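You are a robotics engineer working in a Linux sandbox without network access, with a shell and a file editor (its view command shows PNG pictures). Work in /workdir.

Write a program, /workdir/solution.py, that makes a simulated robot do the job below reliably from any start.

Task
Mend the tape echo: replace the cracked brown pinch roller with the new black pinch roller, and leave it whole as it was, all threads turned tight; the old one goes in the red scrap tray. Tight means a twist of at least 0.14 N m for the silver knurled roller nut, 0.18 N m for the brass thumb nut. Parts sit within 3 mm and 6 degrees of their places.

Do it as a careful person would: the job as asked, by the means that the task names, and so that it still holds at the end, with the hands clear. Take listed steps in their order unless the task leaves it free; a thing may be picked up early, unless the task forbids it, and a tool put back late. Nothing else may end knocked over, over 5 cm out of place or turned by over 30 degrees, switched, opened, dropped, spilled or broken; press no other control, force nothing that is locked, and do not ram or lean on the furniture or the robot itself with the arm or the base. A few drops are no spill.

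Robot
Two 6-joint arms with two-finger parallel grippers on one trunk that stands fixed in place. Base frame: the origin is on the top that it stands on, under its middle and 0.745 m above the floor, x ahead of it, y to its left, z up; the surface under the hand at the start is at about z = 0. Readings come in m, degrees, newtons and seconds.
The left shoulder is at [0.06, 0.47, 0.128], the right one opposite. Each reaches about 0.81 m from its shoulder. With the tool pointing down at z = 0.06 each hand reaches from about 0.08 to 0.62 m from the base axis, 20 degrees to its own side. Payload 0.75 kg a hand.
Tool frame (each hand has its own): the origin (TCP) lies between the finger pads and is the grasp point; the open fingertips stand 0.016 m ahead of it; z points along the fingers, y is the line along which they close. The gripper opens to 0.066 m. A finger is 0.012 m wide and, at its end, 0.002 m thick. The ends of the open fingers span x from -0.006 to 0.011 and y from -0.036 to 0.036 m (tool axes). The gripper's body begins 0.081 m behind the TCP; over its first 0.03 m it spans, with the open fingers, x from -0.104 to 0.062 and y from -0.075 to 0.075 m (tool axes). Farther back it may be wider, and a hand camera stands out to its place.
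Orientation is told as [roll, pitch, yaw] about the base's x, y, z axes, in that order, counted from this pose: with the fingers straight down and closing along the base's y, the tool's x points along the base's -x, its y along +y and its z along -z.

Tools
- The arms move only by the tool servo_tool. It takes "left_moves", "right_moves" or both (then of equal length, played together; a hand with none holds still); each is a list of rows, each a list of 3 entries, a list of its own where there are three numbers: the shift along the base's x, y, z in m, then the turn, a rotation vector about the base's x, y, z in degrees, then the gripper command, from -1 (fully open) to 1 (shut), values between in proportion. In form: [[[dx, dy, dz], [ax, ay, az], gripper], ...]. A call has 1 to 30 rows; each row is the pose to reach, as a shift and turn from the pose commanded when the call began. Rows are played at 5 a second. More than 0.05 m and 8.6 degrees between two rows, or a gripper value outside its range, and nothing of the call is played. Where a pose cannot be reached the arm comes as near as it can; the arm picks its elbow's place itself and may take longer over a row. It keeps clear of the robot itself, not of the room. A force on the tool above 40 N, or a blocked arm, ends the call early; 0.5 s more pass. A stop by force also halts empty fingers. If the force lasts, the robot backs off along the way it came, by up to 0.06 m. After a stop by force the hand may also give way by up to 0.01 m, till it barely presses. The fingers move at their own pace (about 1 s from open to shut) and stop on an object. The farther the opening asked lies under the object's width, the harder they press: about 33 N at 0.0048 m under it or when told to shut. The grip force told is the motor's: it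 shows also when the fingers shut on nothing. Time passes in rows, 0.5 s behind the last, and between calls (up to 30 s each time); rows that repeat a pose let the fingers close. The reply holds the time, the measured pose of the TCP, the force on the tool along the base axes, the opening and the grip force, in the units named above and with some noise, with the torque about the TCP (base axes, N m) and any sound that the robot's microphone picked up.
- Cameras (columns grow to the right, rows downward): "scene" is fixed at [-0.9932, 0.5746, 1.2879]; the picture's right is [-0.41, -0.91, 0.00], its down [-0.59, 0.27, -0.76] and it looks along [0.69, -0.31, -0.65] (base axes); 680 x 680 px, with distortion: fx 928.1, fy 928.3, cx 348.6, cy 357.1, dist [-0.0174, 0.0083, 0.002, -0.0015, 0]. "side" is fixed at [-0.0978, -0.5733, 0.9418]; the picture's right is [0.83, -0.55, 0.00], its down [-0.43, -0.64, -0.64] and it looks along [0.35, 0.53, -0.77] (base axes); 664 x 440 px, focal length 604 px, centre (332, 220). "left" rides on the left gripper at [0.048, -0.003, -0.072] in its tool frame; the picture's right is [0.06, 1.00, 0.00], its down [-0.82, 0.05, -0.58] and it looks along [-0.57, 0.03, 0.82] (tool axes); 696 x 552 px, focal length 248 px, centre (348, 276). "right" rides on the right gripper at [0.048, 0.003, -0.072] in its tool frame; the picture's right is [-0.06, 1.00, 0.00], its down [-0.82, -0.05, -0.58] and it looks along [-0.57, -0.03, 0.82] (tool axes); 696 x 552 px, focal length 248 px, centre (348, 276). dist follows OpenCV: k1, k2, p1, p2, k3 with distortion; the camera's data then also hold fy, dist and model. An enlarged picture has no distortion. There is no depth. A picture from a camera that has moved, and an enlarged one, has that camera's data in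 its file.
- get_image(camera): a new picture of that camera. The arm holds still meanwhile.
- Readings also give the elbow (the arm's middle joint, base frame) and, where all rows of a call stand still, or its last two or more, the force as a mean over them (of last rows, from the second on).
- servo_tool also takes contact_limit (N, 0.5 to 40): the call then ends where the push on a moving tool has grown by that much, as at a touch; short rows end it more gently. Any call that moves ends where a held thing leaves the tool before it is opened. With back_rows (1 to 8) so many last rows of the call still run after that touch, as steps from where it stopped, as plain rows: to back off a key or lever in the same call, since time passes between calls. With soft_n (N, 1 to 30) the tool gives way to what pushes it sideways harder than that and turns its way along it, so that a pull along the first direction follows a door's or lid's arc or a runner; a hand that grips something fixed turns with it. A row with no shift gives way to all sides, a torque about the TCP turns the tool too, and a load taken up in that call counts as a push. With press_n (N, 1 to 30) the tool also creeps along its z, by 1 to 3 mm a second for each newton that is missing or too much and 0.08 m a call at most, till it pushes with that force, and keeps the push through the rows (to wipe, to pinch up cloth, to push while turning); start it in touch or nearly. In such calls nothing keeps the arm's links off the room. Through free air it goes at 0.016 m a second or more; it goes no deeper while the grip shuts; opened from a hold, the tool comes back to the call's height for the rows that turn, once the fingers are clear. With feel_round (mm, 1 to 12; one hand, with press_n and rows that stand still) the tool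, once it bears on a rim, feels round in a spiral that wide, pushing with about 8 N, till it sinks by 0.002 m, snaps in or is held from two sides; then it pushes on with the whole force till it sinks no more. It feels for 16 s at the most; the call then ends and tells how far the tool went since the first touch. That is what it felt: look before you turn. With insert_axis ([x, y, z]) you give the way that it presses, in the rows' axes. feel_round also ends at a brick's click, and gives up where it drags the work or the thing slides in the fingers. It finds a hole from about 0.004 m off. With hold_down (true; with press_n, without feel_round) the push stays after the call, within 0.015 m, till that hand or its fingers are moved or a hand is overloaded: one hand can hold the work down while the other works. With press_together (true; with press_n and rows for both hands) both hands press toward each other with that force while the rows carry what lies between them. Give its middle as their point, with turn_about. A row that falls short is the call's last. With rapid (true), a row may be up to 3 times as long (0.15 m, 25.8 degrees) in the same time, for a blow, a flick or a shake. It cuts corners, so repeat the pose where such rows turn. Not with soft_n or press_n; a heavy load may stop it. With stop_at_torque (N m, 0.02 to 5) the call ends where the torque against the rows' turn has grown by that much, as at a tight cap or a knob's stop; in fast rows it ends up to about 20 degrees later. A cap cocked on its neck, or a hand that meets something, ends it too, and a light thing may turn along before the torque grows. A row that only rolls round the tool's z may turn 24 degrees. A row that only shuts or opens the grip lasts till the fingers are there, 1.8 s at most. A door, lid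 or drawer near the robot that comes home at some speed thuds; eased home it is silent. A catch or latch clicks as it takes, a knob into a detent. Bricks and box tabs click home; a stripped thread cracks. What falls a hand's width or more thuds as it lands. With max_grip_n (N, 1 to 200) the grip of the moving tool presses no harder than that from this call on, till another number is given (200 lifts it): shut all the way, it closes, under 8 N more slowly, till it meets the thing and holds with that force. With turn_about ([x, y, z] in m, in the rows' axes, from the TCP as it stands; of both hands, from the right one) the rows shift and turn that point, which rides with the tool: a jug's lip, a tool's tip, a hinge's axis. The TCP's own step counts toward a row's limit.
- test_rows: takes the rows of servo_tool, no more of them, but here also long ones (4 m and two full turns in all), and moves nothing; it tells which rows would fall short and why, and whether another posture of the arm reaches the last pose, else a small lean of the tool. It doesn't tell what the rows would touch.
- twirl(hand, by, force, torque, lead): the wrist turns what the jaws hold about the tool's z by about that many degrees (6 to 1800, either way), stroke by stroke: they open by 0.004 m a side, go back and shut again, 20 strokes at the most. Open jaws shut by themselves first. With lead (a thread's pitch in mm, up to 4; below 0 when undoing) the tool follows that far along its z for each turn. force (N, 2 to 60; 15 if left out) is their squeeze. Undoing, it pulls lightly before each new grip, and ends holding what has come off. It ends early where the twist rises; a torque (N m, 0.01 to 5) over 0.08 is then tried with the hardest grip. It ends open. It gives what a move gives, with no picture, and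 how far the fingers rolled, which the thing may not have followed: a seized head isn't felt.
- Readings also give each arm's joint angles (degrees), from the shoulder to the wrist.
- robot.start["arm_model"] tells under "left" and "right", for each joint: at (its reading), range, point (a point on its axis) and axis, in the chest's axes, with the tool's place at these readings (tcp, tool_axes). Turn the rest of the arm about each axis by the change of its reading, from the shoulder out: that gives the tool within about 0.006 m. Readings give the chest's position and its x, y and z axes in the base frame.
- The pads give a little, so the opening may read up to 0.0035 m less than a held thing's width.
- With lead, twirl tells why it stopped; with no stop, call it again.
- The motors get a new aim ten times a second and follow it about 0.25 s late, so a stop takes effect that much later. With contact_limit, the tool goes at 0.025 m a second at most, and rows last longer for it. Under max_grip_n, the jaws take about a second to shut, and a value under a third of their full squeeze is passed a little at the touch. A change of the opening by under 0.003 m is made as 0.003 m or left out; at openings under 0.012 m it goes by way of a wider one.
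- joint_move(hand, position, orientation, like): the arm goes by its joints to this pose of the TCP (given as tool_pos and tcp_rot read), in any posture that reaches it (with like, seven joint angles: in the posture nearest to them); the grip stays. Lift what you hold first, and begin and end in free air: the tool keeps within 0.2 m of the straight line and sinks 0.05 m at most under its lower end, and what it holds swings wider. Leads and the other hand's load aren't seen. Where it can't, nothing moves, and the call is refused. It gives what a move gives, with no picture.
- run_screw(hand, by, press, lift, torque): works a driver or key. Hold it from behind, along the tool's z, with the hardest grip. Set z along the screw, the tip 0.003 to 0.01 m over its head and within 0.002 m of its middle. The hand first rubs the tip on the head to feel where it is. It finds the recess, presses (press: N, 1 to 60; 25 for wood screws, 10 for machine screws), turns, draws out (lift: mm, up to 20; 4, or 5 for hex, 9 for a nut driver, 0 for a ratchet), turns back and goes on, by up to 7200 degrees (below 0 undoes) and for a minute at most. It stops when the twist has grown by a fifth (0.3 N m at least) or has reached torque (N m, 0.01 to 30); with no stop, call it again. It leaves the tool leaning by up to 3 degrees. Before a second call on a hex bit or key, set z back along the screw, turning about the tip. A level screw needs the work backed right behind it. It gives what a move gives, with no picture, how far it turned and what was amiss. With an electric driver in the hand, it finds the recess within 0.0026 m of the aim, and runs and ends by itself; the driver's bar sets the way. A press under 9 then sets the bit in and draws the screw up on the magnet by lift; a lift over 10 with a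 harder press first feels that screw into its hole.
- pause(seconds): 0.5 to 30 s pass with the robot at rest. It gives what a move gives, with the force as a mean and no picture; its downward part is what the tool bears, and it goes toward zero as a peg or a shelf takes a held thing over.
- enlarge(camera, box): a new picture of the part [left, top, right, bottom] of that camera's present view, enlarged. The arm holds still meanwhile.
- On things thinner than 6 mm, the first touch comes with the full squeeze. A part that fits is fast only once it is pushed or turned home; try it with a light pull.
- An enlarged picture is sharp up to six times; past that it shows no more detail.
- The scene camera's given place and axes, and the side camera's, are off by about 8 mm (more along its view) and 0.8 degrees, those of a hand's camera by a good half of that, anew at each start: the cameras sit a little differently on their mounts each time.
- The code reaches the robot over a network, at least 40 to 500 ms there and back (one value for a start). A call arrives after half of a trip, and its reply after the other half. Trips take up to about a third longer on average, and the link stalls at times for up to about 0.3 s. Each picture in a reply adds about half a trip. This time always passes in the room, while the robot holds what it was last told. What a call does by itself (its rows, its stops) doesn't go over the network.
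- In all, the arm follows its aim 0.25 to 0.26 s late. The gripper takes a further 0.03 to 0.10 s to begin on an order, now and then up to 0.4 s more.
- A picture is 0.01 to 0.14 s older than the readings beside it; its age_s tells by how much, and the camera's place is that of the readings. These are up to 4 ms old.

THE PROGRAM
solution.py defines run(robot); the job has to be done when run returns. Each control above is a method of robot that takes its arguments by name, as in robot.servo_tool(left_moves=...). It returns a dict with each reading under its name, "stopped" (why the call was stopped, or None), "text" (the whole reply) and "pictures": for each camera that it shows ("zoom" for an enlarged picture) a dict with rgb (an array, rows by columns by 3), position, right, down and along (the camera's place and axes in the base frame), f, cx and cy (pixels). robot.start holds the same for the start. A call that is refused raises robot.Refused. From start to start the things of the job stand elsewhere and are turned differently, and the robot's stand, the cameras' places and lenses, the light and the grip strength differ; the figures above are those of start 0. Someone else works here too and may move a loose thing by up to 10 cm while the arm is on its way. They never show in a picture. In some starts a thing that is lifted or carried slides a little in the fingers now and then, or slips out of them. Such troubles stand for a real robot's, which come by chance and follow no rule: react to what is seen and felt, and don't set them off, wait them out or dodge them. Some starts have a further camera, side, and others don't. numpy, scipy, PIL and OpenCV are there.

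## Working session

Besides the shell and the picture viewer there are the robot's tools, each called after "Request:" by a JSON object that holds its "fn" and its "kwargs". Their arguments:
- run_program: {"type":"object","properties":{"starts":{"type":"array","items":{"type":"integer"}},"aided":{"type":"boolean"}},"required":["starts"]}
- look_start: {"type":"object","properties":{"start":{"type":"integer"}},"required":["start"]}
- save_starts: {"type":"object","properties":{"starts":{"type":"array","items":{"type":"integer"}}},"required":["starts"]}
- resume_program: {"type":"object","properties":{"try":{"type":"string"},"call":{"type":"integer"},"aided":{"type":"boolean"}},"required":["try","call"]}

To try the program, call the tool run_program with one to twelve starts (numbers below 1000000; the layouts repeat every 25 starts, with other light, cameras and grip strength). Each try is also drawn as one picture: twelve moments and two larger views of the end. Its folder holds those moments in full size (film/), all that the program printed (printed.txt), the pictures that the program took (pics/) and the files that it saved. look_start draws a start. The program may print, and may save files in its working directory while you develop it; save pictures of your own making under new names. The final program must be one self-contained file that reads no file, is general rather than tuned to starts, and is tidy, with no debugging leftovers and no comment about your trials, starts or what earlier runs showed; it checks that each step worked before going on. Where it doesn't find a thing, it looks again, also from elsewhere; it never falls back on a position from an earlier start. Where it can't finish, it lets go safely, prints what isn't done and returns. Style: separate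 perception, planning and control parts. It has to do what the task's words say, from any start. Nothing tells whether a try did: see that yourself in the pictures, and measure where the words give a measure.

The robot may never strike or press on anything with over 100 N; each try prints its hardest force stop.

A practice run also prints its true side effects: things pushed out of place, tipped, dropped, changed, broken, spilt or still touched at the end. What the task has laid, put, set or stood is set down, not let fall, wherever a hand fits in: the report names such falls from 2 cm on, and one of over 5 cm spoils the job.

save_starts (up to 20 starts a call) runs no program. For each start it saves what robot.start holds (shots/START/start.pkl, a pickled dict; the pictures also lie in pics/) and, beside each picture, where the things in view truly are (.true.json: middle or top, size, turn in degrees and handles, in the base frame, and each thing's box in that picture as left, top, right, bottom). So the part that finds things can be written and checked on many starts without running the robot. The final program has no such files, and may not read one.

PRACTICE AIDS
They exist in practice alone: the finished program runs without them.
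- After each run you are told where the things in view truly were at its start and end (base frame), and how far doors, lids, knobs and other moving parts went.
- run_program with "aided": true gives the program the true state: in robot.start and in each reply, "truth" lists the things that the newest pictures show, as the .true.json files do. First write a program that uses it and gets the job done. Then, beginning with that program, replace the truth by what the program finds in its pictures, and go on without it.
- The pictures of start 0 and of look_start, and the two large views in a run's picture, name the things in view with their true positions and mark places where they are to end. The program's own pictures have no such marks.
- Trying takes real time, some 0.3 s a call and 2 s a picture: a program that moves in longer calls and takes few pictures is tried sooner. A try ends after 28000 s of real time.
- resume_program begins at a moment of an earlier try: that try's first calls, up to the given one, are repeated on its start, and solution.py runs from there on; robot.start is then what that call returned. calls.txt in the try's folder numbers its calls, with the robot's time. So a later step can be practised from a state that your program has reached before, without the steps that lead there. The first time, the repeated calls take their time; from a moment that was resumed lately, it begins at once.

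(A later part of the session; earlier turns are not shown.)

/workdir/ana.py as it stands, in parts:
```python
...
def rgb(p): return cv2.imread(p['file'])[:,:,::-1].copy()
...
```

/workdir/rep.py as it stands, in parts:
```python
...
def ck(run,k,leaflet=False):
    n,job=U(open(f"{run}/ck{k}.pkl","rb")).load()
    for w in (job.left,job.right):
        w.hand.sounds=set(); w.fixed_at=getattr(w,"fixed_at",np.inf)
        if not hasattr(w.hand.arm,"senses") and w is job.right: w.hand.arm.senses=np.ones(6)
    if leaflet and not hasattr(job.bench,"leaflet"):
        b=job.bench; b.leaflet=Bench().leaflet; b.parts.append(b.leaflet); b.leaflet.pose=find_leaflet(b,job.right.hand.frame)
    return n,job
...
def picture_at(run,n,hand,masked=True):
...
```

```bash
cd /workdir && sed -n 251,480p src/g_work.py
```

```text
            self._confirm(part)
            near = norm(twist(part.pose, expected) * np.repeat([1, 0.06], 3)) < 0.012
            if near and best_tool(hand, [(part.pose @ grip, 0)], part, part.pose, self.bench):
                break
        else:
            raise Setback(f"the {part.name} is hard to get at")
        hand.settle(backed(part.pose @ grip, part.grip_depth + 0.006), 0.001)
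        self._confirm(part)
        goal = part.pose @ grip
        hand.settle(backed(goal, part.grip_depth + 0.005), 0.0007)
        self.shunned.append(goal)
        if hand.advance(goal[:3, 3] - hand.position, 0.008) > 0.004:
            raise Setback(f"the fingers met something at the {part.name}")
        hand.settle(goal, 0.0006, 3)

    def _confirm(self, part):
        if not self.see(part):
            raise Setback(f"the {part.name} is not where it was")

    def close_on(self, part, force):
        self.hand.grip(0, force)
        if abs(self.hand.opening - part.width) > 0.003:
            raise Setback(f"the fingers did not close on the {part.name}")
        self.shunned.clear()

    def take(self, part):
        if isinstance(part, Nut) and part.on_pins:
            self.unscrew(part)
        else:
            self.reach_for(part)
            self.close_on(part, part.SQUEEZE)
            self.hand.take_up(part)

    def _tool_over(self, place, height, roll):
        """The pose of the tool that holds the load so high above a pose."""
        plan = plan_put(self.hand, place, self.bench, roll)
        if not plan:
            raise Setback(f"the {self.hand.side} hand has no way to put the {self.hand.load.name} there")
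        return raised(plan[0], height)

    def line_up(self, place, hover, tolerance, roll=0.0, by_deck=True):
        """Brings the load to just above a pose, and corrects that by sight."""
        hand = self.hand
        self.travel(hand.eased(self._tool_over(place, hover + 0.005, roll)))
        for last in (False, False, False, False, True):
            self.observe(by_deck)
            goal = place @ inv(hand.held)
            if isinstance(hand.load, Disc):
                goal = place @ flat_pose((0, 0, 0), yaw_of(hand.pose) - yaw_of(goal)) @ inv(hand.held)
            goal = raised(goal, hover)
            if last or hand.miss(goal) < 1.5 * tolerance:
                break
            hand.settle(goal, tolerance)

    def lower_to(self, height, step=0.005):
        """Lowers the load till it is at a height or is held up; gives how far above that height it is."""
        above = (self.hand.pose @ self.hand.held)[2, 3] - height
        return self.hand.advance((0, 0, -above), step, 0.001) if above > 0 else above

    def let_go(self):
        """Leaves the load, if there is one, and draws the fingers back."""
        hand = self.hand
        if hand.load:
            hand.unload()
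        if hand.command > 0.99:
            hand.grip(hand.opening + SPARE)
        hand.move(hand.eased(backed(hand.pose, 0.05)), speed=0.015)

    def put(self, place):
        """Sets the load down on a level surface and looks that it stays there."""
        part = self.hand.load
        self.line_up(place, 0.012, 0.0015)
        if self.lower_to(place[2, 3] - (0.0005 if self.sure else 0.008), 0.004) > 0.018:
            raise Setback(f"something is in the way of the {part.name}")
        self.let_go()
        self.see(part)

    def lay_aside(self):
        """Lays down the load, if there is one, where it is not in the way."""
        if self.hand.load:
            place = plan_rest(self.hand, self.hand.load, self.bench)
            if place is None:
                raise Setback(f"there is no room to lay the {self.hand.load.name} aside")
            self.put(place)

    def probes(self, roll=0.0):
        """Lowers the load at its pins again and again, each time a little elsewhere; yields when it sinks in."""
        part = self.hand.load
        for asides in PROBES:
            sighted = isinstance(part, Nut) and self.sight_pin(part, roll)
            for aside in asides:
                self.line_up(pose(aside) @ part.home, part.perch - part.home[2, 3] + 0.0025, 0.0003, roll, not sighted)
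                self.insist_on_deck()
                if isinstance(part, Nut) and not self.holds_square:
                    raise Setback(f"the {part.name} has tipped in the fingers")
                if self.lower_to(part.perch - 0.005, 0.003) < 0.0032:
                    yield
        raise Setback(f"the {part.name} does not go on")

    def slip_on(self, height):
        """Lowers the load onto its pins till it is at a height."""
        for _ in self.probes():
            if self.lower_to(height, 0.007) < 0.002:
                return

    def clip_on(self, part):
        """Presses the load onto its clips till it is heard to snap home, or else withstands a light pull."""
        self.hand.sounds.clear()
        self.slip_on(part.home[2, 3] + 0.0012)
        if not self.hand.press_till("snap") and self.comes_away():
            raise Setback(f"the {part.name} did not snap home")

    def install(self, part):
        """Puts a part in its own place, makes it fast and looks that it sits there."""
        if isinstance(part, Nut):
            if self.hand.load:
                self.start_thread(part)
            else:
                self.reach_for(part)
            self.screw_down(part)
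        elif isinstance(part, Disc):
            self.slip_on(part.home[2, 3] + 0.002)
        elif isinstance(part, Lid):
            self.slip_on(part.home[2, 3])
        else:
            self.clip_on(part)
        self.let_go()
        if not (self.see(part) and part.at_home):
            raise Setback(f"the {part.name} is not in its place")
        if isinstance(part, Lid):
            part.pose = find_play(self.hand.look(), self.bench, self.hand.position)

    # ---- threads

    def sight_pin(self, nut, roll):
        """Looks past the held nut at its pin, from nearly where it will be lowered; gives whether that was seen."""
        self.travel(self.hand.eased(self._tool_over(nut.home, 0.024, roll) @ pose((-0.02, 0, 0))))
        tip = find_pin(self.observe(), nut)
        if self.sure and tip is not None:
            self._adopt_landmark(tip, at_height(nut.home, nut.pin_top)[:3, 3])
        return self.sure and tip is not None

    def regrip(self, nut, to):
        """Opens the fingers, rolls the wrist back and centres the hand on a nut again."""
        hand = self.hand
        hand.open_to(nut.width + 0.009)
        hand.roll(to, wait=1)
        fit = fit_part(hand.look(), nut, nut.pose, 0.003, 0.003, 0.02, share=0.68)
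        if fit:
            self._adopt_landmark(fit.place[:3, 3], nut.position)
        hand.settle(down_pose(nut.position + [0, 0, GRIP_HEIGHT], yaw_of(hand.pose)), 0.0007, 3)

    def stroke(self, to, **options):
        """Rolls the wrist to an angle, following the thread; gives the turns made and whether the twist rose."""
        hand = self.hand
        before = hand.joints[5]
        stop = hand.roll(to, lift=Nut.PITCH * (before - np.radians(to)) / (2 * np.pi), **options)
        return abs(hand.joints[5] - before) / (2 * np.pi), bool(stop)

    def comes_away(self, pull=0.004):
        """Pulls lightly at what the fingers grip, and goes back if it is fast."""
        hand, gripping = self.hand, self.hand.pose
        for _ in range(2):
            hand.nudge(raised(hand.pose, pull), learn=False)
            if hand.position[2] > gripping[2, 3] + 0.003:
                return True
        hand.move(gripping, learn=False)
        return False

    def unscrew(self, nut):
        """Turns a nut off its thread, and ends holding it."""
        hand = self.hand
        self.reach_for(nut, np.radians(STROKE - 15))
        turns = nut.turns
        for _ in range(14):
            self.close_on(nut, 30 if turns < 1 else 20)
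            turns += self.stroke(-STROKE)[0]
            nut.pose = nut.undone_by(turns)
            held = inv(hand.pose) @ nut.pose
            spare = turns - nut.TURNS - 0.4
            if spare > 0 and self.comes_away(min(0.004 + 0.0015 * spare, 0.009)):
                nut.pose = hand.pose @ held
                hand.take_up(nut)
                return
            self.regrip(nut, STROKE)
        raise Setback(f"the {nut.name} does not come off")

    def start_thread(self, nut):
        """Sets the held nut on its pin and turns it till it stays there."""
        hand = self.hand
        for _ in self.probes(np.radians(15 - STROKE)):
            hand.bear_down(0.004)
            made, _ = self.stroke(STROKE, may_stop=True, stop_at_torque=0.1)
            if not self.comes_away():
                hand.unload().pose = nut.undone_by(nut.TURNS - made)
                return

    def screw_down(self, nut):
        """Runs a nut down its thread and turns it tight; takes it off again if it binds."""
        turns = nut.turns
        for _ in range(12):
            nut.pose = nut.undone_by(turns)
            self.regrip(nut, -STROKE)
            self.close_on(nut, 20)
            if turns > nut.TURNS - 2:
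                self.hand.bear_down(0.003)
            made, stiff = self.stroke(STROKE, rate=23.5 if turns > 2 else 12, may_stop=True, stop_at_torque=0.1)
            turns -= made
            if stiff and turns < 2.4 and self.tighten(nut):
                nut.pose = nut.home
                return
        self.let_go()
        self.unscrew(nut)
        raise Setback(f"the {nut.name} does not get tight")

    def tighten(self, nut):
        """Turns on in small steps till the wrist reads the twist asked, and its own friction on top."""
        hand, wanted, twists = self.hand, nut.tight + TWIST_MARGIN, [0.0] * 3
        hand.grip(0, 33)
        while len(twists) < 30 and np.degrees(hand.joints[5]) < STROKE + 3:
            hand.roll(np.degrees(hand.joints[5] + hand.lead[5]) + (1.2 if twists[-1] < wanted + 0.04 else 0))
            twists.append(hand.torque)
            if np.mean(twists[-3:]) >= wanted:
                return True
        return False
```

```bash
cd /workdir && cat src/h_job.py src/dev.py src/res.py src/x1.py rep.py tr.sh ed.py
```

```text
# ======================================================================
# The job
# ======================================================================

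ATTEMPTS = 9


class Repair:
    """The steps of the repair. One hand works at a time, and each step can be begun again after a setback."""

    def __init__(self, robot):
        self.setbacks = (Setback, robot.Refused)
        self.bench = Bench()
        self.right, self.left = Worker(robot, "right", self.bench), Worker(robot, "left", self.bench)
        self.busy = self.right

    def steps(self):
        bench = self.bench
        upper = [*bench.thumb_nuts, bench.lid, bench.cover, bench.roller_nut, bench.spacer]
        return ([("find the tape echo", self.find_deck), ("find the new roller", self.survey_right),
                 ("find the scrap tray", self.survey_left)]
                + [(f"take off the {part.name}", partial(self.set_aside, part)) for part in upper]
                + [("put the old roller in the scrap tray", self.scrap_old_roller)]
                + [(f"fit the {part.name}", partial(self.fit, part)) for part in [bench.new_roller] + upper[::-1]]
                + [("take the hands away", self.finish)])

    def attempt(self, *actions):
        """Does some actions, freeing the hand and beginning again after each setback."""
        for again in range(ATTEMPTS):
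            try:
                if again:
                    self.busy.back_off()
                for action in actions:
                    action()
                return True
            except self.setbacks as setback:
                print(f"Setback: {setback}")
        return False

    def give_up(self):
        """Lays down what is held and takes the hand away."""
        self.attempt(self.busy.lay_aside)
        self.attempt(self.busy.rest)

    # ---- sharing the work between the hands

    def other(self, worker):
        return self.left if worker is self.right else self.right

    def fitter(self, part):
        """The hand that takes a part off its pins and puts it on: the right one, but for a nut far to the left."""
        left, right = (norm(part.home[:3, 3] - worker.hand.shoulder) for worker in (self.left, self.right))
        return self.left if part in self.bench.thumb_nuts and left < right - 0.03 else self.right

    def turn_to(self, worker):
        if worker is not self.busy:
            self.busy.rest()
            self.busy = worker
        return worker

    def locate(self, part):
        """Searches for a part whose place is not known, with the busy hand and then with the other."""
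        if part.pose is None and not self.busy.search(part):
            if self.busy.hand.load or not self.turn_to(self.other(self.busy)).search(part):
                raise Setback(f"the {part.name} is not in sight")

    def regain_deck(self):
        """Searches for the deck if it was not seen where it stood; a load that blocks the view is laid down."""
        worker, idle = self.busy, self.other(self.busy).hand
        if not worker.astray:
            return
        if isinstance(worker.hand.load, Box):
            worker.lay_aside()
        before = worker.hand.frame
        worker.search_deck(worker.views_of((0, 0, DECK_TOP), 0.26))
        shift = at_height(levelled(worker.hand.frame @ inv(before)), 0)
        if norm(shift[:3, 3]) > 0.015 or abs(yaw_of(shift)) > 0.06:
            idle.frame = shift @ idle.frame
            self.bench.follow_deck(shift)

    def fetch(self, worker, part):
        """Gets a part into a worker's hand, by way of the other hand where that is needed."""
        helper = self.other(worker)
        if part not in (worker.hand.load, helper.hand.load):
            self.locate(part)
            if part.on_pins:
                direct = worker is self.fitter(part)
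            else:
                direct = worker.can_take(part) or not helper.can_take(part)
            self.turn_to(worker if direct else helper).take(part)
        if helper.hand.load is part:
            place = plan_handover(helper.hand, worker.hand, part, self.bench)
            if place is None:
                raise Setback(f"there is no place to hand over the {part.name}")
            helper.put(place)
            self.locate(part)
            self.turn_to(worker).take(part)

    def fetch_square(self, worker, part):
        """Fetches a part; a disc that sits askew in the fingers is laid down flat and taken again."""
        self.fetch(worker, part)
        if isinstance(part, Disc):
            worker.travel(raised(worker.hand.pose, 0.02))
            worker.observe()
            if not worker.holds_square:
                self.set_aside(part)
                self.fetch(worker, part)

    # ---- the steps

    def find_deck(self):
        right, left = self.right, self.left
        right.find_mount()
        left.find_mount()
        left.rest()
        right.search_deck([right.lookout(place) for place in LOOKOUTS["right"]])
        right.calibrate([down_pose(place, right.hand.bearing(np.array(place)) - np.radians(roll))
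                         for place, roll in GAUGING_VIEWS])

    def survey_right(self):
        right, roller = self.turn_to(self.right), self.bench.new_roller
        right.survey(roller, 3)
        if roller.pose is None and not right.search(roller):
            raise Setback("the new roller is not in sight")

    def survey_left(self):
        left = self.turn_to(self.left)
        left.hand.frame = self.right.hand.frame
        views = left.views_of((-0.02, 0.02, DECK_TOP), 0.26)
        left.search_deck(views)
        left.calibrate(views[1:])
        left.survey(self.bench.tray, 2)
        self.bench.leaflet.pose = find_leaflet(self.bench, left.hand.frame)
        self.locate(self.bench.tray)

    def set_aside(self, part):
        self.fetch(self.fitter(part), part)
        self.busy.lay_aside()
        self.locate(part)

    def scrap_old_roller(self):
        left, roller, tray = self.left, self.bench.old_roller, self.bench.tray
        self.fetch(left, roller)
        if tray.pose is not None:
            left.travel(left.hand.eased(down_pose(tray.position + [0, 0, 0.13], left.hand.bearing(tray.position))))
            left.see(tray)
        self.locate(tray)
        left.put(raised(tray.pose, tray.FLOOR))
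        self.locate(roller)
        if not tray.holds(roller):
            raise Setback("the old roller is not in the tray")

    def fit(self, part):
        worker = self.fitter(part)
        if part is not self.busy.hand.load:
            self.locate(part)
        if not (isinstance(part, Nut) and part.on_thread):
            self.fetch_square(worker, part)
        self.turn_to(worker).install(part)

    def finish(self):
        self.busy.rest()


def run(robot):
    repair = Repair(robot)
    steps = repair.steps()
    for done, (_, step) in enumerate(steps):
        if not repair.attempt(repair.regain_deck, step):
            repair.give_up()
            print("Not done: " + "; ".join(name for name, _ in steps[done:]))
            return
    print("Done: the tape echo has its new pinch roller, and the old one is in the scrap tray.")

import pickle as _pickle, functools as _ft, traceback as _tb
class Logged:
    def __init__(self, robot, n=0):
        self._r = robot; self.start = robot.start; self.Refused = robot.Refused
        self._f = open('log.pkl','wb'); self.n = n; self.truth = {}; self.depth=0
        self._t = open('trace.txt','w'); self.clock = 0; self.npic=0
        self._dump('start', {}, robot.start)
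        globals()['DEV'] = self
    def _dump(self, name, kw, r):
        rr = {k:v for k,v in r.items() if k!='pictures'}
        rr['pictures'] = {c:{a:b for a,b in p.items() if a!='rgb'} for c,p in r.get('pictures',{}).items()}
        _pickle.dump((self.n,name,kw,rr), self._f); self._f.flush()
        self.clock = r.get('clock', self.clock)
        self.truth = r.get('truth') or self.truth
    def note(self, *a):
        a=['['+' '.join('%.1f'%v for v in np.ravel(x))+']' if isinstance(x,(np.ndarray,list)) else ('%.3g'%x if isinstance(x,float) else x) for x in a]
        print(self.n,'%.0fs'%self.clock,' '*self.depth,*a,file=self._t,flush=True)
    def __getattr__(self, name):
        def call(**kw):
            self.n += 1
            r = getattr(self._r,name)(**kw)
            self._dump(name,kw,r)
            extra=[l for l in r['text'].split('\n') if l and not l.startswith(('left_','right_','clock','chest','left joints','right joints','taken')) and 'of its own' not in l and 'stops so far' not in l and not r.get('pictures')]
            if r['stopped'] or extra: self.note('<'+name+'>', 'STOP '+str(r['stopped']) if r['stopped'] else '', ' | '.join(x for x in extra if x!=r['stopped'] and str(r['stopped']) not in x)[:300])
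            return r
        return call
def mm(tw): return np.r_[tw[:3]*1000,np.degrees(tw[3:])]
def _pp(T): return 'None' if T is None else '(%.1f %.1f %.1f y%.0f l%.1f)'%(*(T[:3,3]*1000),np.degrees(yaw_of(T)),np.degrees(lean_of(T)))
def _hs(h): r=h.reply; d=h.side; return '%s %s F%s Mz%.2f w%.1f g%.0f'%(d[0],_pp(h.pose),np.round(r[d+'_ft_force']).astype(int).tolist(),r[d+'_moment'][2],1000*r[d+'_gripper_width'],r[d+'_grasp_force'])
def _wrap(owner,name,after=None,before=None):
    f=getattr(owner,name) if owner else globals()[name]
    @_ft.wraps(f)
    def g(*a,**k):
        if before: DEV.note('>'+name,before(*a,**k)); DEV.depth+=1
        n0=DEV.n
        try: r=f(*a,**k)
        finally:
            if before: DEV.depth-=1
        if after:
            t=after(r,DEV.n-n0,*a,**k)
            if t: DEV.note(name,*t)
        return r
    if owner: setattr(owner,name,g)
    else: globals()[name]=g
_wrap(None,'fit_in',lambda f,n,p,model,*a:(getattr(getattr(model,'__self__',0),'name','deck'),mm(f.state),'m%d s%.2f d%.1f'%(f.matched,f.share,f.doubt*1000)))
_wrap(Hand,'nudge',lambda r,n,h,g,*a,**k: VERBOSE and (mm(h.error(g)),_hs(h)))
_wrap(Hand,'settle',lambda r,n,h,g,*a,**k: n and (n,mm(h.error(g))))
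_wrap(Hand,'advance',lambda r,n,h,s,*a,**k:(n,'of %.1f left %.1f'%(norm(s)*1e3,r*1e3),_hs(h)))
_wrap(Hand,'roll',lambda r,n,h,*a,**k:('q6 %.1f lead %.1f'%(np.degrees(h.joints[5]),np.degrees(h.lead[5])),_hs(h)))
_wrap(Hand,'grip',lambda r,n,h,*a,**k:(_hs(h),))
_wrap(Worker,'travel',lambda r,n,w,g:(n,_pp(g),'miss %.1f'%(1e3*w.hand.miss(g))))
_wrap(Worker,'see_load',lambda r,n,w,p:('held',_pp(w.hand.held)))
_wrap(Worker,'_note',lambda r,n,w,p,T:(p.name,_pp(p.pose)))
_wrap(Worker,'calibrate',lambda r,n,w,v:(np.degrees(w.hand.offsets),mm(twist(w.hand.mount,w.hand.told_mount)),_pp(inv(w.hand.frame))))
_wrap(None,'find_fingers',lambda f,n,*a:('s%.2f'%f.share,))
_wrap(None,'find_leaflet',lambda T,n,*a:(_pp(T),))
_wrap(Worker,'find_mount',lambda r,n,w:(mm(twist(w.hand.mount,w.hand.told_mount)),))
_wrap(Worker,'comes_away',lambda r,n,w,*a:(r,_hs(w.hand)))
_wrap(Worker,'sight_pin',lambda r,n,w,p,*a:(r,))
_wrap(Worker,'_adopt_landmark',lambda r,n,w,s,t:((s-t)*1e3,))
_wrap(None,'find_play',lambda T,n,*a:(_pp(T),))
_wrap(Hand,'press_till',lambda r,n,h,*a,**k:(r,n,_hs(h)))
_wrap(Worker,'stroke',lambda r,n,w,*a,**k:(r[0],r[1]))
_wrap(Worker,'line_up',lambda r,n,w,*a,**k:(n,'load',_pp(w.hand.pose@w.hand.held)))
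_wrap(Worker,'lower_to',lambda r,n,w,h,*a,**k:('%.1f: load'%(h*1e3),_pp(w.hand.pose@w.hand.held)))
for _n in ('reach_for','search','unscrew','screw_down','tighten','start_thread'): _wrap(Worker,_n,None,lambda w,p,*a:p.name)
_wrap(Worker,'slip_on',None,lambda w,h:'')
_wrap(Hand,'bear_down',lambda r,n,h,*a,**k:(_hs(h),))
for _n in ('put',): _wrap(Worker,_n,None,lambda w,p,*a:_pp(p))
class _P(_pickle.Pickler):
    def persistent_id(s,o):
        if isinstance(o,Logged): return 'robot'
        if o is DEV.Refused: return 'Setback'
        if isinstance(o,type) and globals().get(o.__name__) is o and o.__module__==__name__: return o.__name__
class _U(_pickle.Unpickler):
    def persistent_load(s,i): return DEV if i=='robot' else globals()[i]
def checkpoint(job,k):
    job.right.hand.grip((1-job.right.hand.command)/2*FULL_OPENING)
    _P(open('ck%d.pkl'%k,'wb')).dump((DEV.n,job)); DEV.note('CHECKPOINT',k)
def restore(robot,path):
    Logged(robot); n,job=_U(open(path,'rb')).load(); DEV.n=n
    for w in (job.right,job.left):
        h=w.hand
        if not hasattr(h.arm,'senses'):
            a=h.arm; s=a.senses=np.array([-1,1,1,-1,1,-1]) if h.side=='left' else np.ones(6)
            a.axes=a.axes*s[:,None]; a.rest=a.rest*s; a.limits=np.sort(a.limits*s[:,None],1); h.offsets=h.offsets*s; h.friction.state[:,0]*=s
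        h.sounds=getattr(h,'sounds',set()); w.fixed_at=getattr(w,'fixed_at',np.inf); h._take(robot.start)
    for a,b in zip(job.bench.parts,Bench().parts): a.__class__=b.__class__; a.__dict__.update({k:v for k,v in b.__dict__.items() if k not in ('pose','last_pose')})
    if not hasattr(job.bench,'leaflet'): job.bench.leaflet=Bench().leaflet; job.bench.parts.append(job.bench.leaflet); job.bench.leaflet.pose=find_leaflet(job.bench,job.right.hand.frame)
    job.setbacks=(Setback,robot.Refused); job.busy=getattr(job,'busy',job.right)
    return job
RESUME=None
VERBOSE=True
LAST=None

import builtins as _b
def print(*a,**k):
    if k.get('file'): return _b.print(*a,**k)
    DEV.note('PRINT',*a)
    if DEV.nprint<14: _b.print(DEV.n,*[str(x)[:110] for x in a])
    DEV.nprint+=1
def run(robot):
    first=0; last=LAST
    if RESUME and robot.start['clock']>0: 
        at=RESUME[min(RESUME,key=lambda c:abs(c-robot.start['clock']))]
        job=restore(robot,'/workdir/runs/%s/ck%d.pkl'%at[:2]); first=at[1]; last=at[2]
    else: job=Repair(Logged(robot))
    DEV.nprint=0
    for k,(name,step) in list(enumerate(job.steps()))[first:last]:
        DEV.note('=====',k,name)
        try: ok=job.attempt(job.regain_deck,step)
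        except Exception as e:
            DEV.note(_tb.format_exc()); print('crashed',name,repr(e)[:200]); return
        if not ok:
            print('NOT DONE',name); job.give_up(); return
        checkpoint(job,k+1)
    print('done')
"""offline replay: current sources + a run's checkpoints and pictures"""
from ana import *
import sys, time
__name__='rep'
exec(''.join(open('src/'+f).read() for f in ['a_head.py','b_edges.py','c_models.py','d_find.py','e_plan.py','f_hand.py','g_work.py','h_job.py']))
class U(pickle.Unpickler):
    def persistent_load(s,i): return None if i=='robot' else globals()[i]
def ck(run,k,leaflet=False):
    n,job=U(open(f"{run}/ck{k}.pkl","rb")).load()
    for w in (job.left,job.right):
        w.hand.sounds=set(); w.fixed_at=getattr(w,"fixed_at",np.inf)
        if not hasattr(w.hand.arm,"senses") and w is job.right: w.hand.arm.senses=np.ones(6)
    if leaflet and not hasattr(job.bench,"leaflet"):
        b=job.bench; b.leaflet=Bench().leaflet; b.parts.append(b.leaflet); b.leaflet.pose=find_leaflet(b,job.right.hand.frame)
    return n,job
_logs={}
def log_of(run):
    if run not in _logs: _logs[run]={n:(name,kw,r) for n,name,kw,r in load_log(run)}
    return _logs[run]
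def picture_at(run,n,hand,masked=True):
    L=log_of(run); k=n
    while k in L and hand.side+'_tool_pos' not in L[k][2]: k-=1
    if k not in L: k=0
    hand._take(L[k][2])
    c,p=list(L[n][2]['pictures'].items())[0]
    pic=Picture(dict(p,rgb=rgb(p)))
    if c!='zoom': pic.camera=hand.pose@hand.mount
    else:
        k=n
        while 'zoom' in L[k][2]['pictures']: k-=1
        main=list(L[k][2]['pictures'].values())[0]
        pic.camera=hand.pose@hand.mount@inv(Picture(dict(main,rgb=np.zeros((9,9,3),np.uint8))).told)@pic.told
    return hand._masked(pic) if masked else pic
def mm(tw): return np.round(np.r_[tw[:3]*1000,np.degrees(tw[3:])],1)
def crop(pic,point,half,scale,pts=None):
    c=np.round(pic.project(point)).astype(int)
    M=np.array([[scale,0,-(c[0]-half-.5)*scale-.5],[0,scale,-(c[1]-half-.5)*scale-.5]],float)
    im=cv2.warpAffine(pic.rgb[:,:,::-1].copy(),M,(2*half*scale,2*half*scale),flags=cv2.INTER_CUBIC)
    if pts is not None:
        for q in pic.project(pts)@M[:,:2].T+M[:,2]: cv2.circle(im,tuple(np.round(q).astype(int)),1,(0,255,0),-1)
    return im
#!/bin/bash
# tr.sh run from to [exclude regex]
awk -v a=$2 -v b=$3 '$1+0>=a && $1+0<=b' runs/$1/trace.txt | grep -Ev "${4:-^$}" | cut -c1-175
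def sub(f,a,b,cnt=1):
    s=open('/workdir/src/'+f).read(); assert s.count(a)>=1,(f,a)
    assert cnt==0 or s.count(a)==1,(f,a,'many')
    open('/workdir/src/'+f,'w').write(s.replace(a,b))
```

```bash
cd /workdir && grep -n "=====\|PRINT" runs/034_start68/trace.txt | cut -c1-150; ./tr.sh 034_start68 625 700 "nudge" | head -120
```

```text
1:0 0s  ===== 0 find the tape echo
21:20 45s  ===== 1 find the new roller
29:29 63s  ===== 2 find the scrap tray
47:40 95s  ===== 3 take off the left brass thumb nut
142:102 232s  ===== 4 take off the right brass thumb nut
234:165 369s  ===== 5 take off the lid
266:191 413s  ===== 6 take off the head cover
300:218 462s  ===== 7 take off the silver roller nut
387:281 600s  ===== 8 take off the spacer
423:304 639s  ===== 9 put the old roller in the scrap tray
493:356 740s  ===== 10 fit the new roller
578:409 830s  ===== 11 fit the spacer
633:441 884s  ===== 12 fit the silver roller nut
746:516 1034s  ===== 13 fit the head cover
822:571 1122s  ===== 14 fit the lid
860:600 1173s  PRINT Setback: the tape echo is not where it was
908:636 1244s  PRINT Setback: the tape echo is not where it was
958:676 1321s  PRINT Setback: the tape echo is not where it was
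1003:711 1390s  PRINT Setback: the tape echo is not where it was
1055:758 1481s  PRINT Setback: the lid slipped out of the fingers
1084:772 1518s  PRINT Setback: the lid is not where it was
1108:784 1550s  PRINT Setback: the lid is not where it was
1132:800 1590s  PRINT Setback: the fingers did not close on the lid
1147:814 1613s  PRINT Setback: the fingers did not close on the lid
1148:814 1613s  PRINT NOT DONE fit the lid
626 1226s   advance 4 of 25.1 left -0.1 r (186.0 -0.5 72.9 y-1 l14.5) F[0, 0, -1] Mz-0.01 w66.0 g0
629 1231s   settle 3 [0.8 -0.0 0.3 0.1 -0.6 -0.2]
630 1233s  grip r (185.5 -1.7 73.0 y-0 l14.5) F[-3, -4, 0] Mz-0.05 w55.5 g33
630 1233s  >slip_on 
632 1240s   travel 2 (4.1 0.1 172.0 y0 l14.5) miss 1.8
633 1240s   fit_in lid [0.2 0.4 0.2 -0.3 0.2 -0.1] m97 s0.93 d0.3
633 1240s   see_load held (-14.5 0.1 72.5 y0 l14.3)
633 1240s   fit_in deck [-0.2 -0.3 0.6 -0.2 0.1 -0.1] m25 s1.00 d2.1
633 1240s   fit_in deck [-0.5 -0.8 0.9 -0.1 -0.1 -0.1] m25 s1.00 d7.0
635 1244s   settle 2 [0.1 0.1 -0.0 0.0 0.2 -0.2]
636 1244s   fit_in lid [-0.0 -0.0 0.1 0.0 -0.1 -0.0] m94 s0.90 d0.3
636 1244s   see_load held (-14.5 0.1 72.4 y0 l14.3)
636 1244s   fit_in deck [1.5 -0.4 1.1 -0.2 -0.1 0.0] m19 s0.95 d2.1
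636 1244s   fit_in deck [1.6 -0.6 1.1 -0.2 -0.2 -0.0] m21 s0.95 d6.3
636 1244s   line_up 6 load (0.2 -0.1 90.1 y0 l0.3)
636 1244s  PRINT Setback: the tape echo is not where it was
637 1247s  >put (180.2 -1.1 0.0 y-0 l0.0)
640 1254s   travel 3 (184.1 -1.3 93.7 y0 l14.3) miss 1.2
641 1254s   fit_in lid [-0.2 -0.1 0.1 0.1 -0.2 0.1] m101 s0.96 d0.2
641 1254s   see_load held (-14.4 0.0 72.3 y0 l14.5)
642 1257s   settle 1 [-0.7 -0.9 -0.8 -0.2 0.3 0.1]
643 1257s   fit_in lid [0.0 -0.0 0.0 0.0 -0.0 -0.0] m101 s0.96 d0.2
643 1257s   see_load held (-14.4 0.0 72.3 y0 l14.5)
643 1257s   line_up 6 load (181.2 -0.0 12.9 y-0 l0.4)
649 1268s   advance 6 of 20.9 left 6.9 r (183.4 -0.1 72.4 y0 l14.3) F[-1, -1, 4] Mz-0.10 w55.5 g33
649 1268s   lower_to -8.0: load (179.5 0.3 -1.1 y-0 l0.3)
650 1269s   grip r (183.7 0.2 72.5 y0 l14.2) F[1, 2, 1] Mz0.02 w66.0 g0
652 1271s   fit_in lid [0.4 0.3 0.3 -0.3 -0.0 0.2] m128 s0.99 d0.2
652 1271s   _note lid (179.7 0.4 -0.8 y0 l0.0)
654 1276s  fit_in deck [-1.8 -7.2 -0.9 0.1 -0.1 -0.0] m374 s0.99 d0.2
654 1276s  fit_in deck [-1.4 -34.1 -1.0 0.1 -0.1 -0.0] m374 s0.99 d0.2
654 1276s  fit_in deck [-2.2 19.6 -0.9 0.1 -0.1 -0.0] m374 s0.99 d0.2
654 1276s  fit_in deck [-0.6 -7.8 -12.6 -0.1 3.1 0.0] m193 s0.47 d0.4
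654 1276s  fit_in deck [-0.2 -4.4 -12.8 -0.3 3.1 0.0] m188 s0.48 d0.7
654 1276s  fit_in deck [-2.7 10.0 -1.0 -1.3 -0.1 -0.3] m235 s0.65 d0.4
654 1276s  >reach_for lid
655 1286s   travel 1 (196.7 0.4 121.7 y0 l14.0) miss 2.7
656 1286s   fit_in lid [-0.4 -0.3 -0.1 -0.2 -0.1 0.1] m129 s1.00 d0.2
656 1286s   _note lid (179.3 0.1 -0.9 y0 l0.0)
659 1292s   settle 3 [0.3 -0.1 2.0 0.4 -0.0 -0.0]
660 1292s   fit_in lid [-0.4 0.1 -0.0 -0.2 0.0 -0.1] m121 s0.97 d0.2
660 1292s   _note lid (178.9 0.2 -0.9 y0 l0.0)
663 1298s   advance 3 of 24.2 left -2.9 r (182.5 0.5 70.4 y0 l14.3) F[-4, -4, -1] Mz-0.01 w66.0 g0
666 1303s   settle 3 [-0.5 0.0 -1.5 0.7 0.5 0.0]
667 1305s  grip r (184.3 0.4 74.7 y-0 l13.5) F[-2, -2, 0] Mz0.01 w55.5 g33
667 1305s  >slip_on 
669 1312s   travel 2 (5.4 0.2 173.7 y-0 l13.5) miss 0.9
670 1312s   fit_in lid [0.2 0.3 0.1 -0.2 0.2 -0.3] m100 s0.93 d0.3
670 1312s   see_load held (-12.3 0.6 74.8 y0 l13.2)
670 1312s   fit_in deck [-0.3 -0.5 0.8 -0.2 0.1 -0.0] m17 s1.00 d2.1
670 1312s   fit_in deck [-0.9 -1.2 1.3 -0.1 -0.1 -0.1] m17 s1.00 d7.6
675 1321s   settle 5 [0.0 0.4 0.1 0.1 0.1 0.1]
676 1321s   fit_in lid [-0.0 0.0 0.0 0.0 -0.0 0.0] m96 s0.89 d0.3
676 1321s   see_load held (-12.3 0.6 74.7 y0 l13.2)
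676 1321s   fit_in deck [0.0 0.0 0.0 0.0 0.0 0.0] m0 s0.00 d3.5
676 1321s   fit_in deck [0.0 0.0 0.0 0.0 0.0 0.0] m0 s0.00 d17.3
676 1321s   line_up 9 load (0.1 -0.4 89.9 y-0 l0.2)
676 1321s  PRINT Setback: the tape echo is not where it was
677 1324s  >put (180.0 -1.4 0.0 y-0 l0.0)
680 1331s   travel 3 (185.1 -1.5 95.6 y0 l13.2) miss 1.0
681 1331s   fit_in lid [-0.2 -0.0 0.1 0.0 -0.1 0.1] m103 s0.95 d0.2
681 1331s   see_load held (-12.2 0.6 74.7 y-0 l13.4)
682 1334s   settle 1 [0.3 -0.0 0.1 0.1 0.0 -0.1]
683 1334s   fit_in lid [-0.0 -0.0 0.0 0.0 -0.0 -0.0] m103 s0.95 d0.2
683 1334s   see_load held (-12.2 0.6 74.6 y-0 l13.4)
683 1334s   line_up 6 load (179.7 -1.5 12.0 y0 l0.1)
687 1342s   advance 4 of 20.0 left 7.3 r (185.5 -0.6 74.7 y0 l13.0) F[4, 3, 4] Mz0.03 w55.5 g33
687 1342s   lower_to -8.0: load (180.6 -0.6 -0.7 y0 l0.4)
688 1343s   grip r (186.3 -0.2 74.4 y0 l12.8) F[2, 3, 1] Mz-0.02 w66.0 g0
690 1345s   fit_in lid [0.8 0.1 -0.4 -0.1 0.2 0.0] m131 s1.00 d0.2
690 1345s   _note lid (181.0 -0.4 -1.1 y0 l0.0)
692 1349s  fit_in deck [-1.9 -7.4 -1.1 -0.1 0.0 0.0] m371 s0.99 d0.2
692 1349s  fit_in deck [-1.5 -34.2 -1.1 -0.1 0.0 0.0] m371 s0.99 d0.2
692 1349s  fit_in deck [-2.3 19.5 -1.1 -0.1 0.0 0.0] m371 s0.99 d0.2
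692 1349s  fit_in deck [-0.0 23.1 -10.1 0.8 3.1 -0.1] m190 s0.48 d0.7
692 1349s  fit_in deck [0.1 -2.6 -11.0 -0.8 3.0 0.2] m194 s0.49 d0.6
692 1349s  fit_in deck [-2.6 7.7 -1.4 0.1 0.0 0.1] m251 s0.68 d0.3
692 1349s  >reach_for lid
693 1360s   travel 1 (198.0 -0.4 121.4 y0 l14.0) miss 1.6
694 1360s   fit_in lid [0.1 0.1 0.5 -0.2 -0.1 0.1] m129 s0.99 d0.2
694 1360s   _note lid (181.2 -0.4 -0.6 y0 l0.0)
697 1365s   settle 3 [0.5 0.1 0.1 -0.0 -0.1 -0.1]
698 1365s   fit_in lid [-0.4 0.0 -0.3 -0.1 -0.1 -0.2] m121 s0.97 d0.2
698 1365s   _note lid (180.7 -0.3 -0.9 y0 l0.0)
```

```bash
cd /workdir && ./tr.sh 034_start68 571 600 "nudge" | head -50; ./tr.sh 034_start68 735 820 "nudge" | head -110
```

```text
571 1122s  grip r (1.4 0.7 164.2 y90 l2.4) F[0, 1, 1] Mz0.00 w60.8 g0
571 1122s  CHECKPOINT 14
571 1122s  ===== 14 fit the lid
571 1122s  >reach_for lid
572 1127s   travel 1 (198.9 0.0 123.6 y-0 l14.0) miss 2.0
573 1127s   fit_in lid [0.7 0.1 -2.3 -0.5 -0.2 0.1] m130 s0.99 d0.2
573 1127s   _note lid (182.7 0.2 -1.2 y-0 l0.0)
578 1136s   settle 5 [-0.8 -1.3 -1.8 -0.5 0.6 0.0]
579 1136s   fit_in lid [-0.5 -0.1 -0.0 -0.5 -0.1 -0.0] m120 s0.96 d0.2
579 1136s   _note lid (182.2 0.1 -1.3 y-0 l0.0)
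584 1145s   settle 5 [0.8 -0.5 -0.0 -0.3 -0.1 -0.1]
587 1150s   advance 3 of 24.8 left -3.2 r (184.6 -1.1 70.1 y-0 l14.6) F[0, 0, -1] Mz0.04 w66.0 g1
590 1155s   settle 3 [0.0 0.2 -0.5 -0.2 0.2 -0.1]
591 1157s  grip r (186.8 -0.1 73.6 y-0 l13.8) F[0, 0, 1] Mz-0.01 w55.5 g33
591 1157s  >slip_on 
593 1164s   travel 2 (4.6 -0.2 172.8 y0 l13.8) miss 2.5
594 1164s   fit_in lid [0.2 0.0 0.1 -0.5 0.1 -0.2] m100 s0.93 d0.3
594 1164s   see_load held (-13.4 -0.7 73.6 y0 l13.7)
594 1164s   fit_in deck [0.6 -0.4 0.7 -0.3 -0.1 -0.1] m42 s1.00 d2.1
599 1173s   settle 5 [0.1 0.0 0.2 -0.1 -0.0 -0.1]
600 1173s   fit_in lid [0.0 0.0 0.0 -0.0 0.0 0.0] m93 s0.87 d0.3
600 1173s   see_load held (-13.4 -0.7 73.6 y0 l13.7)
600 1173s   fit_in deck [1.9 -0.1 0.1 0.0 -0.1 0.0] m17 s1.00 d1.3
600 1173s   fit_in deck [2.0 0.8 0.1 -0.2 -0.1 0.0] m18 s1.00 d6.5
600 1173s   line_up 9 load (-0.0 0.0 89.8 y0 l0.1)
600 1173s  PRINT Setback: the tape echo is not where it was
735 1438s   fit_in lid [-0.3 -0.2 -0.2 -0.1 -0.1 -0.1] m119 s0.95 d0.2
735 1438s   _note lid (180.3 -2.1 -0.9 y0 l0.0)
737 1443s   advance 2 of 23.4 left -0.6 r (185.6 -2.2 72.4 y0 l14.8) F[1, 0, -2] Mz0.04 w66.0 g0
738 1444s  grip r (185.5 -2.1 72.5 y0 l14.8) F[0, 0, 0] Mz-0.01 w55.5 g33
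738 1444s  >slip_on 
740 1452s   travel 2 (5.2 0.0 171.4 y0 l14.8) miss 6.9
741 1452s   fit_in lid [0.5 -0.5 -0.0 0.0 -0.7 -0.4] m14 s0.13 d1.1
741 1452s   fit_in lid [-3.7 -6.9 -7.7 -7.6 0.6 3.5] m19 s0.17 d0.6
741 1452s   fit_in lid [1.8 3.8 -6.8 19.7 -18.8 -8.5] m43 s0.41 d3.6
741 1452s   see_load held (-13.7 0.2 72.3 y0 l14.8)
741 1452s   fit_in deck [0.0 -0.3 0.7 -0.1 0.1 -0.0] m9 s1.00 d2.7
741 1452s   fit_in deck [1.4 -0.0 1.0 -0.2 -0.1 -0.0] m12 s1.00 d8.4
746 1463s   settle 5 [-6.7 0.4 -8.3 -0.9 1.7 0.7]
747 1463s   fit_in lid [-2.6 0.9 0.0 0.8 1.4 2.0] m32 s0.29 d0.4
747 1463s   fit_in lid [-2.9 -1.0 -4.0 -1.5 -4.0 0.6] m28 s0.25 d0.6
747 1463s   fit_in lid [0.3 -1.0 -5.8 20.0 -20.5 -9.1] m52 s0.50 d1.2
747 1463s   see_load held (-13.7 0.2 72.3 y0 l14.8)
747 1463s   fit_in deck [0.0 -0.4 0.9 -0.2 0.1 0.0] m8 s1.00 d2.7
747 1463s   fit_in deck [-0.0 -0.7 1.2 -0.2 -0.0 -0.2] m8 s1.00 d12.6
752 1472s   settle 5 [-6.2 0.5 -8.1 -0.9 1.6 0.6]
753 1472s   fit_in lid [-2.2 -0.8 0.0 0.2 1.3 1.7] m28 s0.25 d0.5
753 1472s   fit_in lid [-3.1 1.4 -1.5 -0.9 -2.2 0.8] m33 s0.29 d0.4
753 1472s   fit_in lid [-1.0 0.2 -15.2 -1.2 -19.3 0.7] m55 s0.50 d0.6
753 1472s   see_load held (-13.7 0.2 72.3 y0 l14.8)
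753 1472s   fit_in deck [-0.0 -0.4 0.9 -0.2 0.1 -0.0] m0 s0.00 d3.5
753 1472s   fit_in deck [-0.0 -0.6 1.3 -0.2 -0.1 -0.2] m0 s0.00 d17.3
758 1481s  PRINT Setback: the lid slipped out of the fingers
759 1482s  grip r (8.0 0.1 167.4 y0 l13.9) F[0, 0, 2] Mz0.02 w64.8 g0
760 1485s  >search lid
762 1489s   travel 2 (34.1 13.7 229.4 y37 l8.5) miss 1.0
763 1489s   fit_in deck [-0.1 0.0 -0.2 -0.0 0.1 -0.0] m339 s1.00 d0.3
763 1489s   fit_in lid [-4.6 4.4 2.0 -2.0 -9.4 -0.2] m69 s0.45 d1.1
763 1489s   fit_in lid [-4.6 0.5 1.9 -11.7 -8.9 -1.6] m57 s0.43 d1.4
763 1489s   fit_in lid [-4.1 -0.7 0.2 1.8 -10.4 0.2] m61 s0.43 d1.4
763 1489s   fit_in lid [-2.3 4.8 -7.8 6.4 -10.4 0.8] m64 s0.45 d1.1
764 1496s   travel 1 (-6.9 26.0 229.4 y129 l8.5) miss 0.9
765 1496s   fit_in deck [-0.6 -0.3 0.1 0.4 0.1 0.1] m360 s1.00 d0.3
765 1496s   fit_in lid [-1.1 -7.1 11.6 -0.1 -7.9 0.1] m71 s0.52 d0.4
765 1496s   fit_in lid [0.6 -2.5 -0.4 -26.9 10.7 10.4] m83 s0.47 d0.3
765 1496s   fit_in lid [-1.1 16.2 11.5 -0.0 -7.7 0.0] m75 s0.55 d0.4
765 1496s   fit_in lid [-3.2 -1.3 0.7 1.2 -9.7 0.1] m48 s0.47 d6.0
767 1507s   travel 2 (20.6 -26.9 229.4 y-54 l8.5) miss 1.1
768 1507s   fit_in deck [1.0 -0.4 1.2 -0.4 0.0 -0.3] m334 s1.00 d0.3
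768 1507s   fit_in lid [0.6 -1.0 1.9 5.4 -4.9 1.0] m99 s0.54 d1.0
768 1507s   fit_in lid [2.0 -3.6 -1.7 -2.5 -12.9 -0.3] m58 s0.42 d0.8
768 1507s   fit_in lid [2.7 -1.6 -5.6 6.6 -8.6 1.0] m77 s0.42 d1.4
768 1507s   fit_in lid [0.2 -2.6 2.4 -9.2 -2.5 -1.9] m94 s0.51 d1.1
769 1513s   travel 1 (22.0 -21.2 290.7 y-26 l14.8) miss 2.2
770 1513s   fit_in deck [-0.2 0.0 -0.4 -0.1 -0.1 0.1] m418 s0.99 d0.5
770 1513s   fit_in lid [-1.6 0.5 1.8 5.5 -0.8 1.0] m113 s0.68 d1.2
770 1513s   _note lid (113.0 -11.4 6.1 y1 l5.5)
770 1513s  >reach_for lid
771 1518s   travel 1 (128.4 -22.9 128.3 y1 l14.3) miss 0.6
772 1518s   fit_in lid [-3.3 -0.9 7.9 -0.6 1.8 -0.7] m32 s0.25 d0.8
772 1518s   fit_in lid [-8.5 14.8 -1.7 22.2 -7.3 -13.6] m36 s0.27 d0.7
772 1518s  PRINT Setback: the lid is not where it was
773 1521s  >search lid
775 1524s   travel 2 (141.4 -2.4 229.4 y28 l8.5) miss 1.0
776 1524s   fit_in lid [4.5 -13.2 -2.8 26.8 17.4 -2.9] m60 s0.37 d1.6
776 1524s   fit_in lid [11.9 15.3 -1.4 -21.9 -13.3 1.0] m89 s0.48 d0.8
776 1524s   fit_in lid [-3.3 1.9 -1.9 -7.4 -16.2 2.9] m61 s0.44 d2.3
776 1524s   fit_in lid [-5.7 0.7 -4.8 9.1 -19.8 -3.7] m75 s0.39 d0.8
777 1532s   travel 1 (103.1 16.7 229.4 y119 l8.5) miss 1.1
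778 1532s   fit_in deck [-0.8 1.4 -0.1 0.5 -0.2 0.2] m340 s0.99 d0.4
778 1532s   fit_in lid [-11.0 -7.3 19.5 -0.1 11.9 0.1] m75 s0.55 d0.4
778 1532s   fit_in lid [-6.9 -6.6 -4.2 11.7 12.3 0.1] m65 s0.47 d0.8
778 1532s   fit_in lid [4.2 -3.7 17.5 32.0 -22.5 -5.2] m72 s0.48 d1.3
778 1532s   fit_in lid [-14.0 -5.5 4.8 -16.7 4.0 3.6] m88 s0.49 d0.4
780 1543s   travel 2 (121.2 -40.1 229.4 y-64 l8.5) miss 2.1
781 1543s   fit_in deck [0.5 -0.1 0.8 -0.4 0.4 -0.1] m233 s0.97 d0.5
781 1543s   fit_in lid [-5.0 -1.5 3.7 22.7 -25.4 15.4] m128 s0.57 d0.5
781 1543s   fit_in lid [5.1 20.2 0.1 6.6 -29.0 -2.8] m99 s0.53 d0.8
781 1543s   fit_in lid [-4.8 -5.1 -3.6 -10.0 22.2 -3.1] m52 s0.71 d0.5
781 1543s   _note lid (-24.6 -2.3 117.3 y-91 l24.4)
781 1543s  >reach_for lid
783 1550s   travel 2 (-6.7 -64.7 222.7 y-91 l37.4) miss 1.0
784 1550s   fit_in deck [0.5 -2.6 0.4 0.0 0.1 -0.4] m136 s0.96 d0.8
784 1550s   fit_in lid [-2.8 -4.3 -0.2 -3.3 1.5 9.0] m36 s0.28 d0.5
784 1550s   fit_in lid [-3.8 3.4 -5.1 -36.6 6.2 17.2] m68 s0.53 d0.3
784 1550s  PRINT Setback: the lid is not where it was
785 1553s  >search lid
787 1560s   travel 2 (1.1 12.9 229.4 y40 l8.5) miss 0.4
788 1560s   fit_in deck [-2.0 2.3 -1.2 0.1 -0.4 0.3] m396 s1.00 d0.3
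788 1560s   fit_in lid [-6.8 -0.2 -4.8 -26.6 -13.7 -5.9] m58 s0.44 d1.5
788 1560s   fit_in lid [-5.8 1.6 -7.4 -16.9 -14.2 -3.7] m60 s0.49 d2.4
788 1560s   fit_in lid [-9.8 -4.4 4.6 43.6 -17.7 7.7] m65 s0.48 d1.3
788 1560s   fit_in lid [-12.5 -3.2 -10.6 -36.7 -19.9 -5.8] m63 s0.41 d1.4
789 1568s   travel 1 (-40.5 22.9 229.4 y132 l8.5) miss 0.8
790 1568s   fit_in deck [-0.5 -0.7 0.2 0.4 0.2 0.1] m367 s0.97 d0.3
790 1568s   fit_in lid [3.7 -19.6 15.4 -0.0 -1.0 -0.0] m94 s0.75 d0.4
790 1568s   _note lid (-32.8 -0.7 85.4 y-0 l0.0)
790 1568s  >reach_for lid
791 1576s   travel 1 (-15.8 -0.7 208.0 y-0 l14.0) miss 0.1
792 1576s   fit_in deck [0.6 -0.1 0.4 -0.5 -0.2 -0.2] m166 s1.00 d1.1
792 1576s   fit_in lid [-2.2 -1.8 -0.7 -0.1 0.2 0.0] m86 s0.66 d0.4
792 1576s   _note lid (-34.9 -2.4 84.7 y0 l0.0)
793 1578s   settle 1 [0.0 0.4 1.0 0.2 -0.1 -0.1]
794 1578s   fit_in deck [-0.5 0.0 0.1 0.0 -0.1 -0.0] m161 s1.00 d2.1
794 1578s   fit_in lid [0.4 -6.7 0.2 -0.0 0.1 -0.0] m92 s0.74 d0.3
794 1578s   _note lid (-34.5 -9.1 84.9 y0 l0.0)
795 1581s   settle 1 [0.0 0.4 0.2 0.2 -0.0 -0.2]
799 1588s   advance 4 of 24.8 left 0.6 r (-29.6 -8.7 159.5 y0 l14.0) F[2, 2, 2] Mz-0.03 w64.8 g0
800 1590s  grip r (-29.7 -8.7 159.5 y0 l14.0) F[2, 2, 0] Mz0.01 w0.0 g24
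800 1590s  PRINT Setback: the fingers did not close on the lid
801 1592s  grip r (-29.7 -8.7 159.5 y0 l14.0) F[1, 1, 0] Mz0.01 w13.9 g0
802 1594s  >reach_for lid
804 1596s   travel 2 (-17.6 -9.1 207.4 y0 l14.0) miss 0.5
805 1596s   fit_in deck [0.2 0.3 -0.1 0.0 0.0 -0.0] m189 s1.00 d0.8
805 1596s   fit_in lid [-1.0 3.0 0.5 0.1 0.1 -0.0] m88 s0.68 d0.4
805 1596s   _note lid (-35.6 -6.2 85.4 y-0 l0.0)
```

```bash
cd /workdir && cat > t80.py <<'E'
from rep import *
run='runs/034_start68'
n,job=ck(run,14)
h=job.right.hand
ims=[]
for k in (633,636,670,676):
    pic=picture_at(run,k,h,masked=False)
    ims.append(pic.rgb[:,:,::-1])
cv2.imwrite('v.png',np.vstack([np.hstack(ims[:2]),np.hstack(ims[2:])]))
E
python3 t80.py
```

```text
(no output)
```

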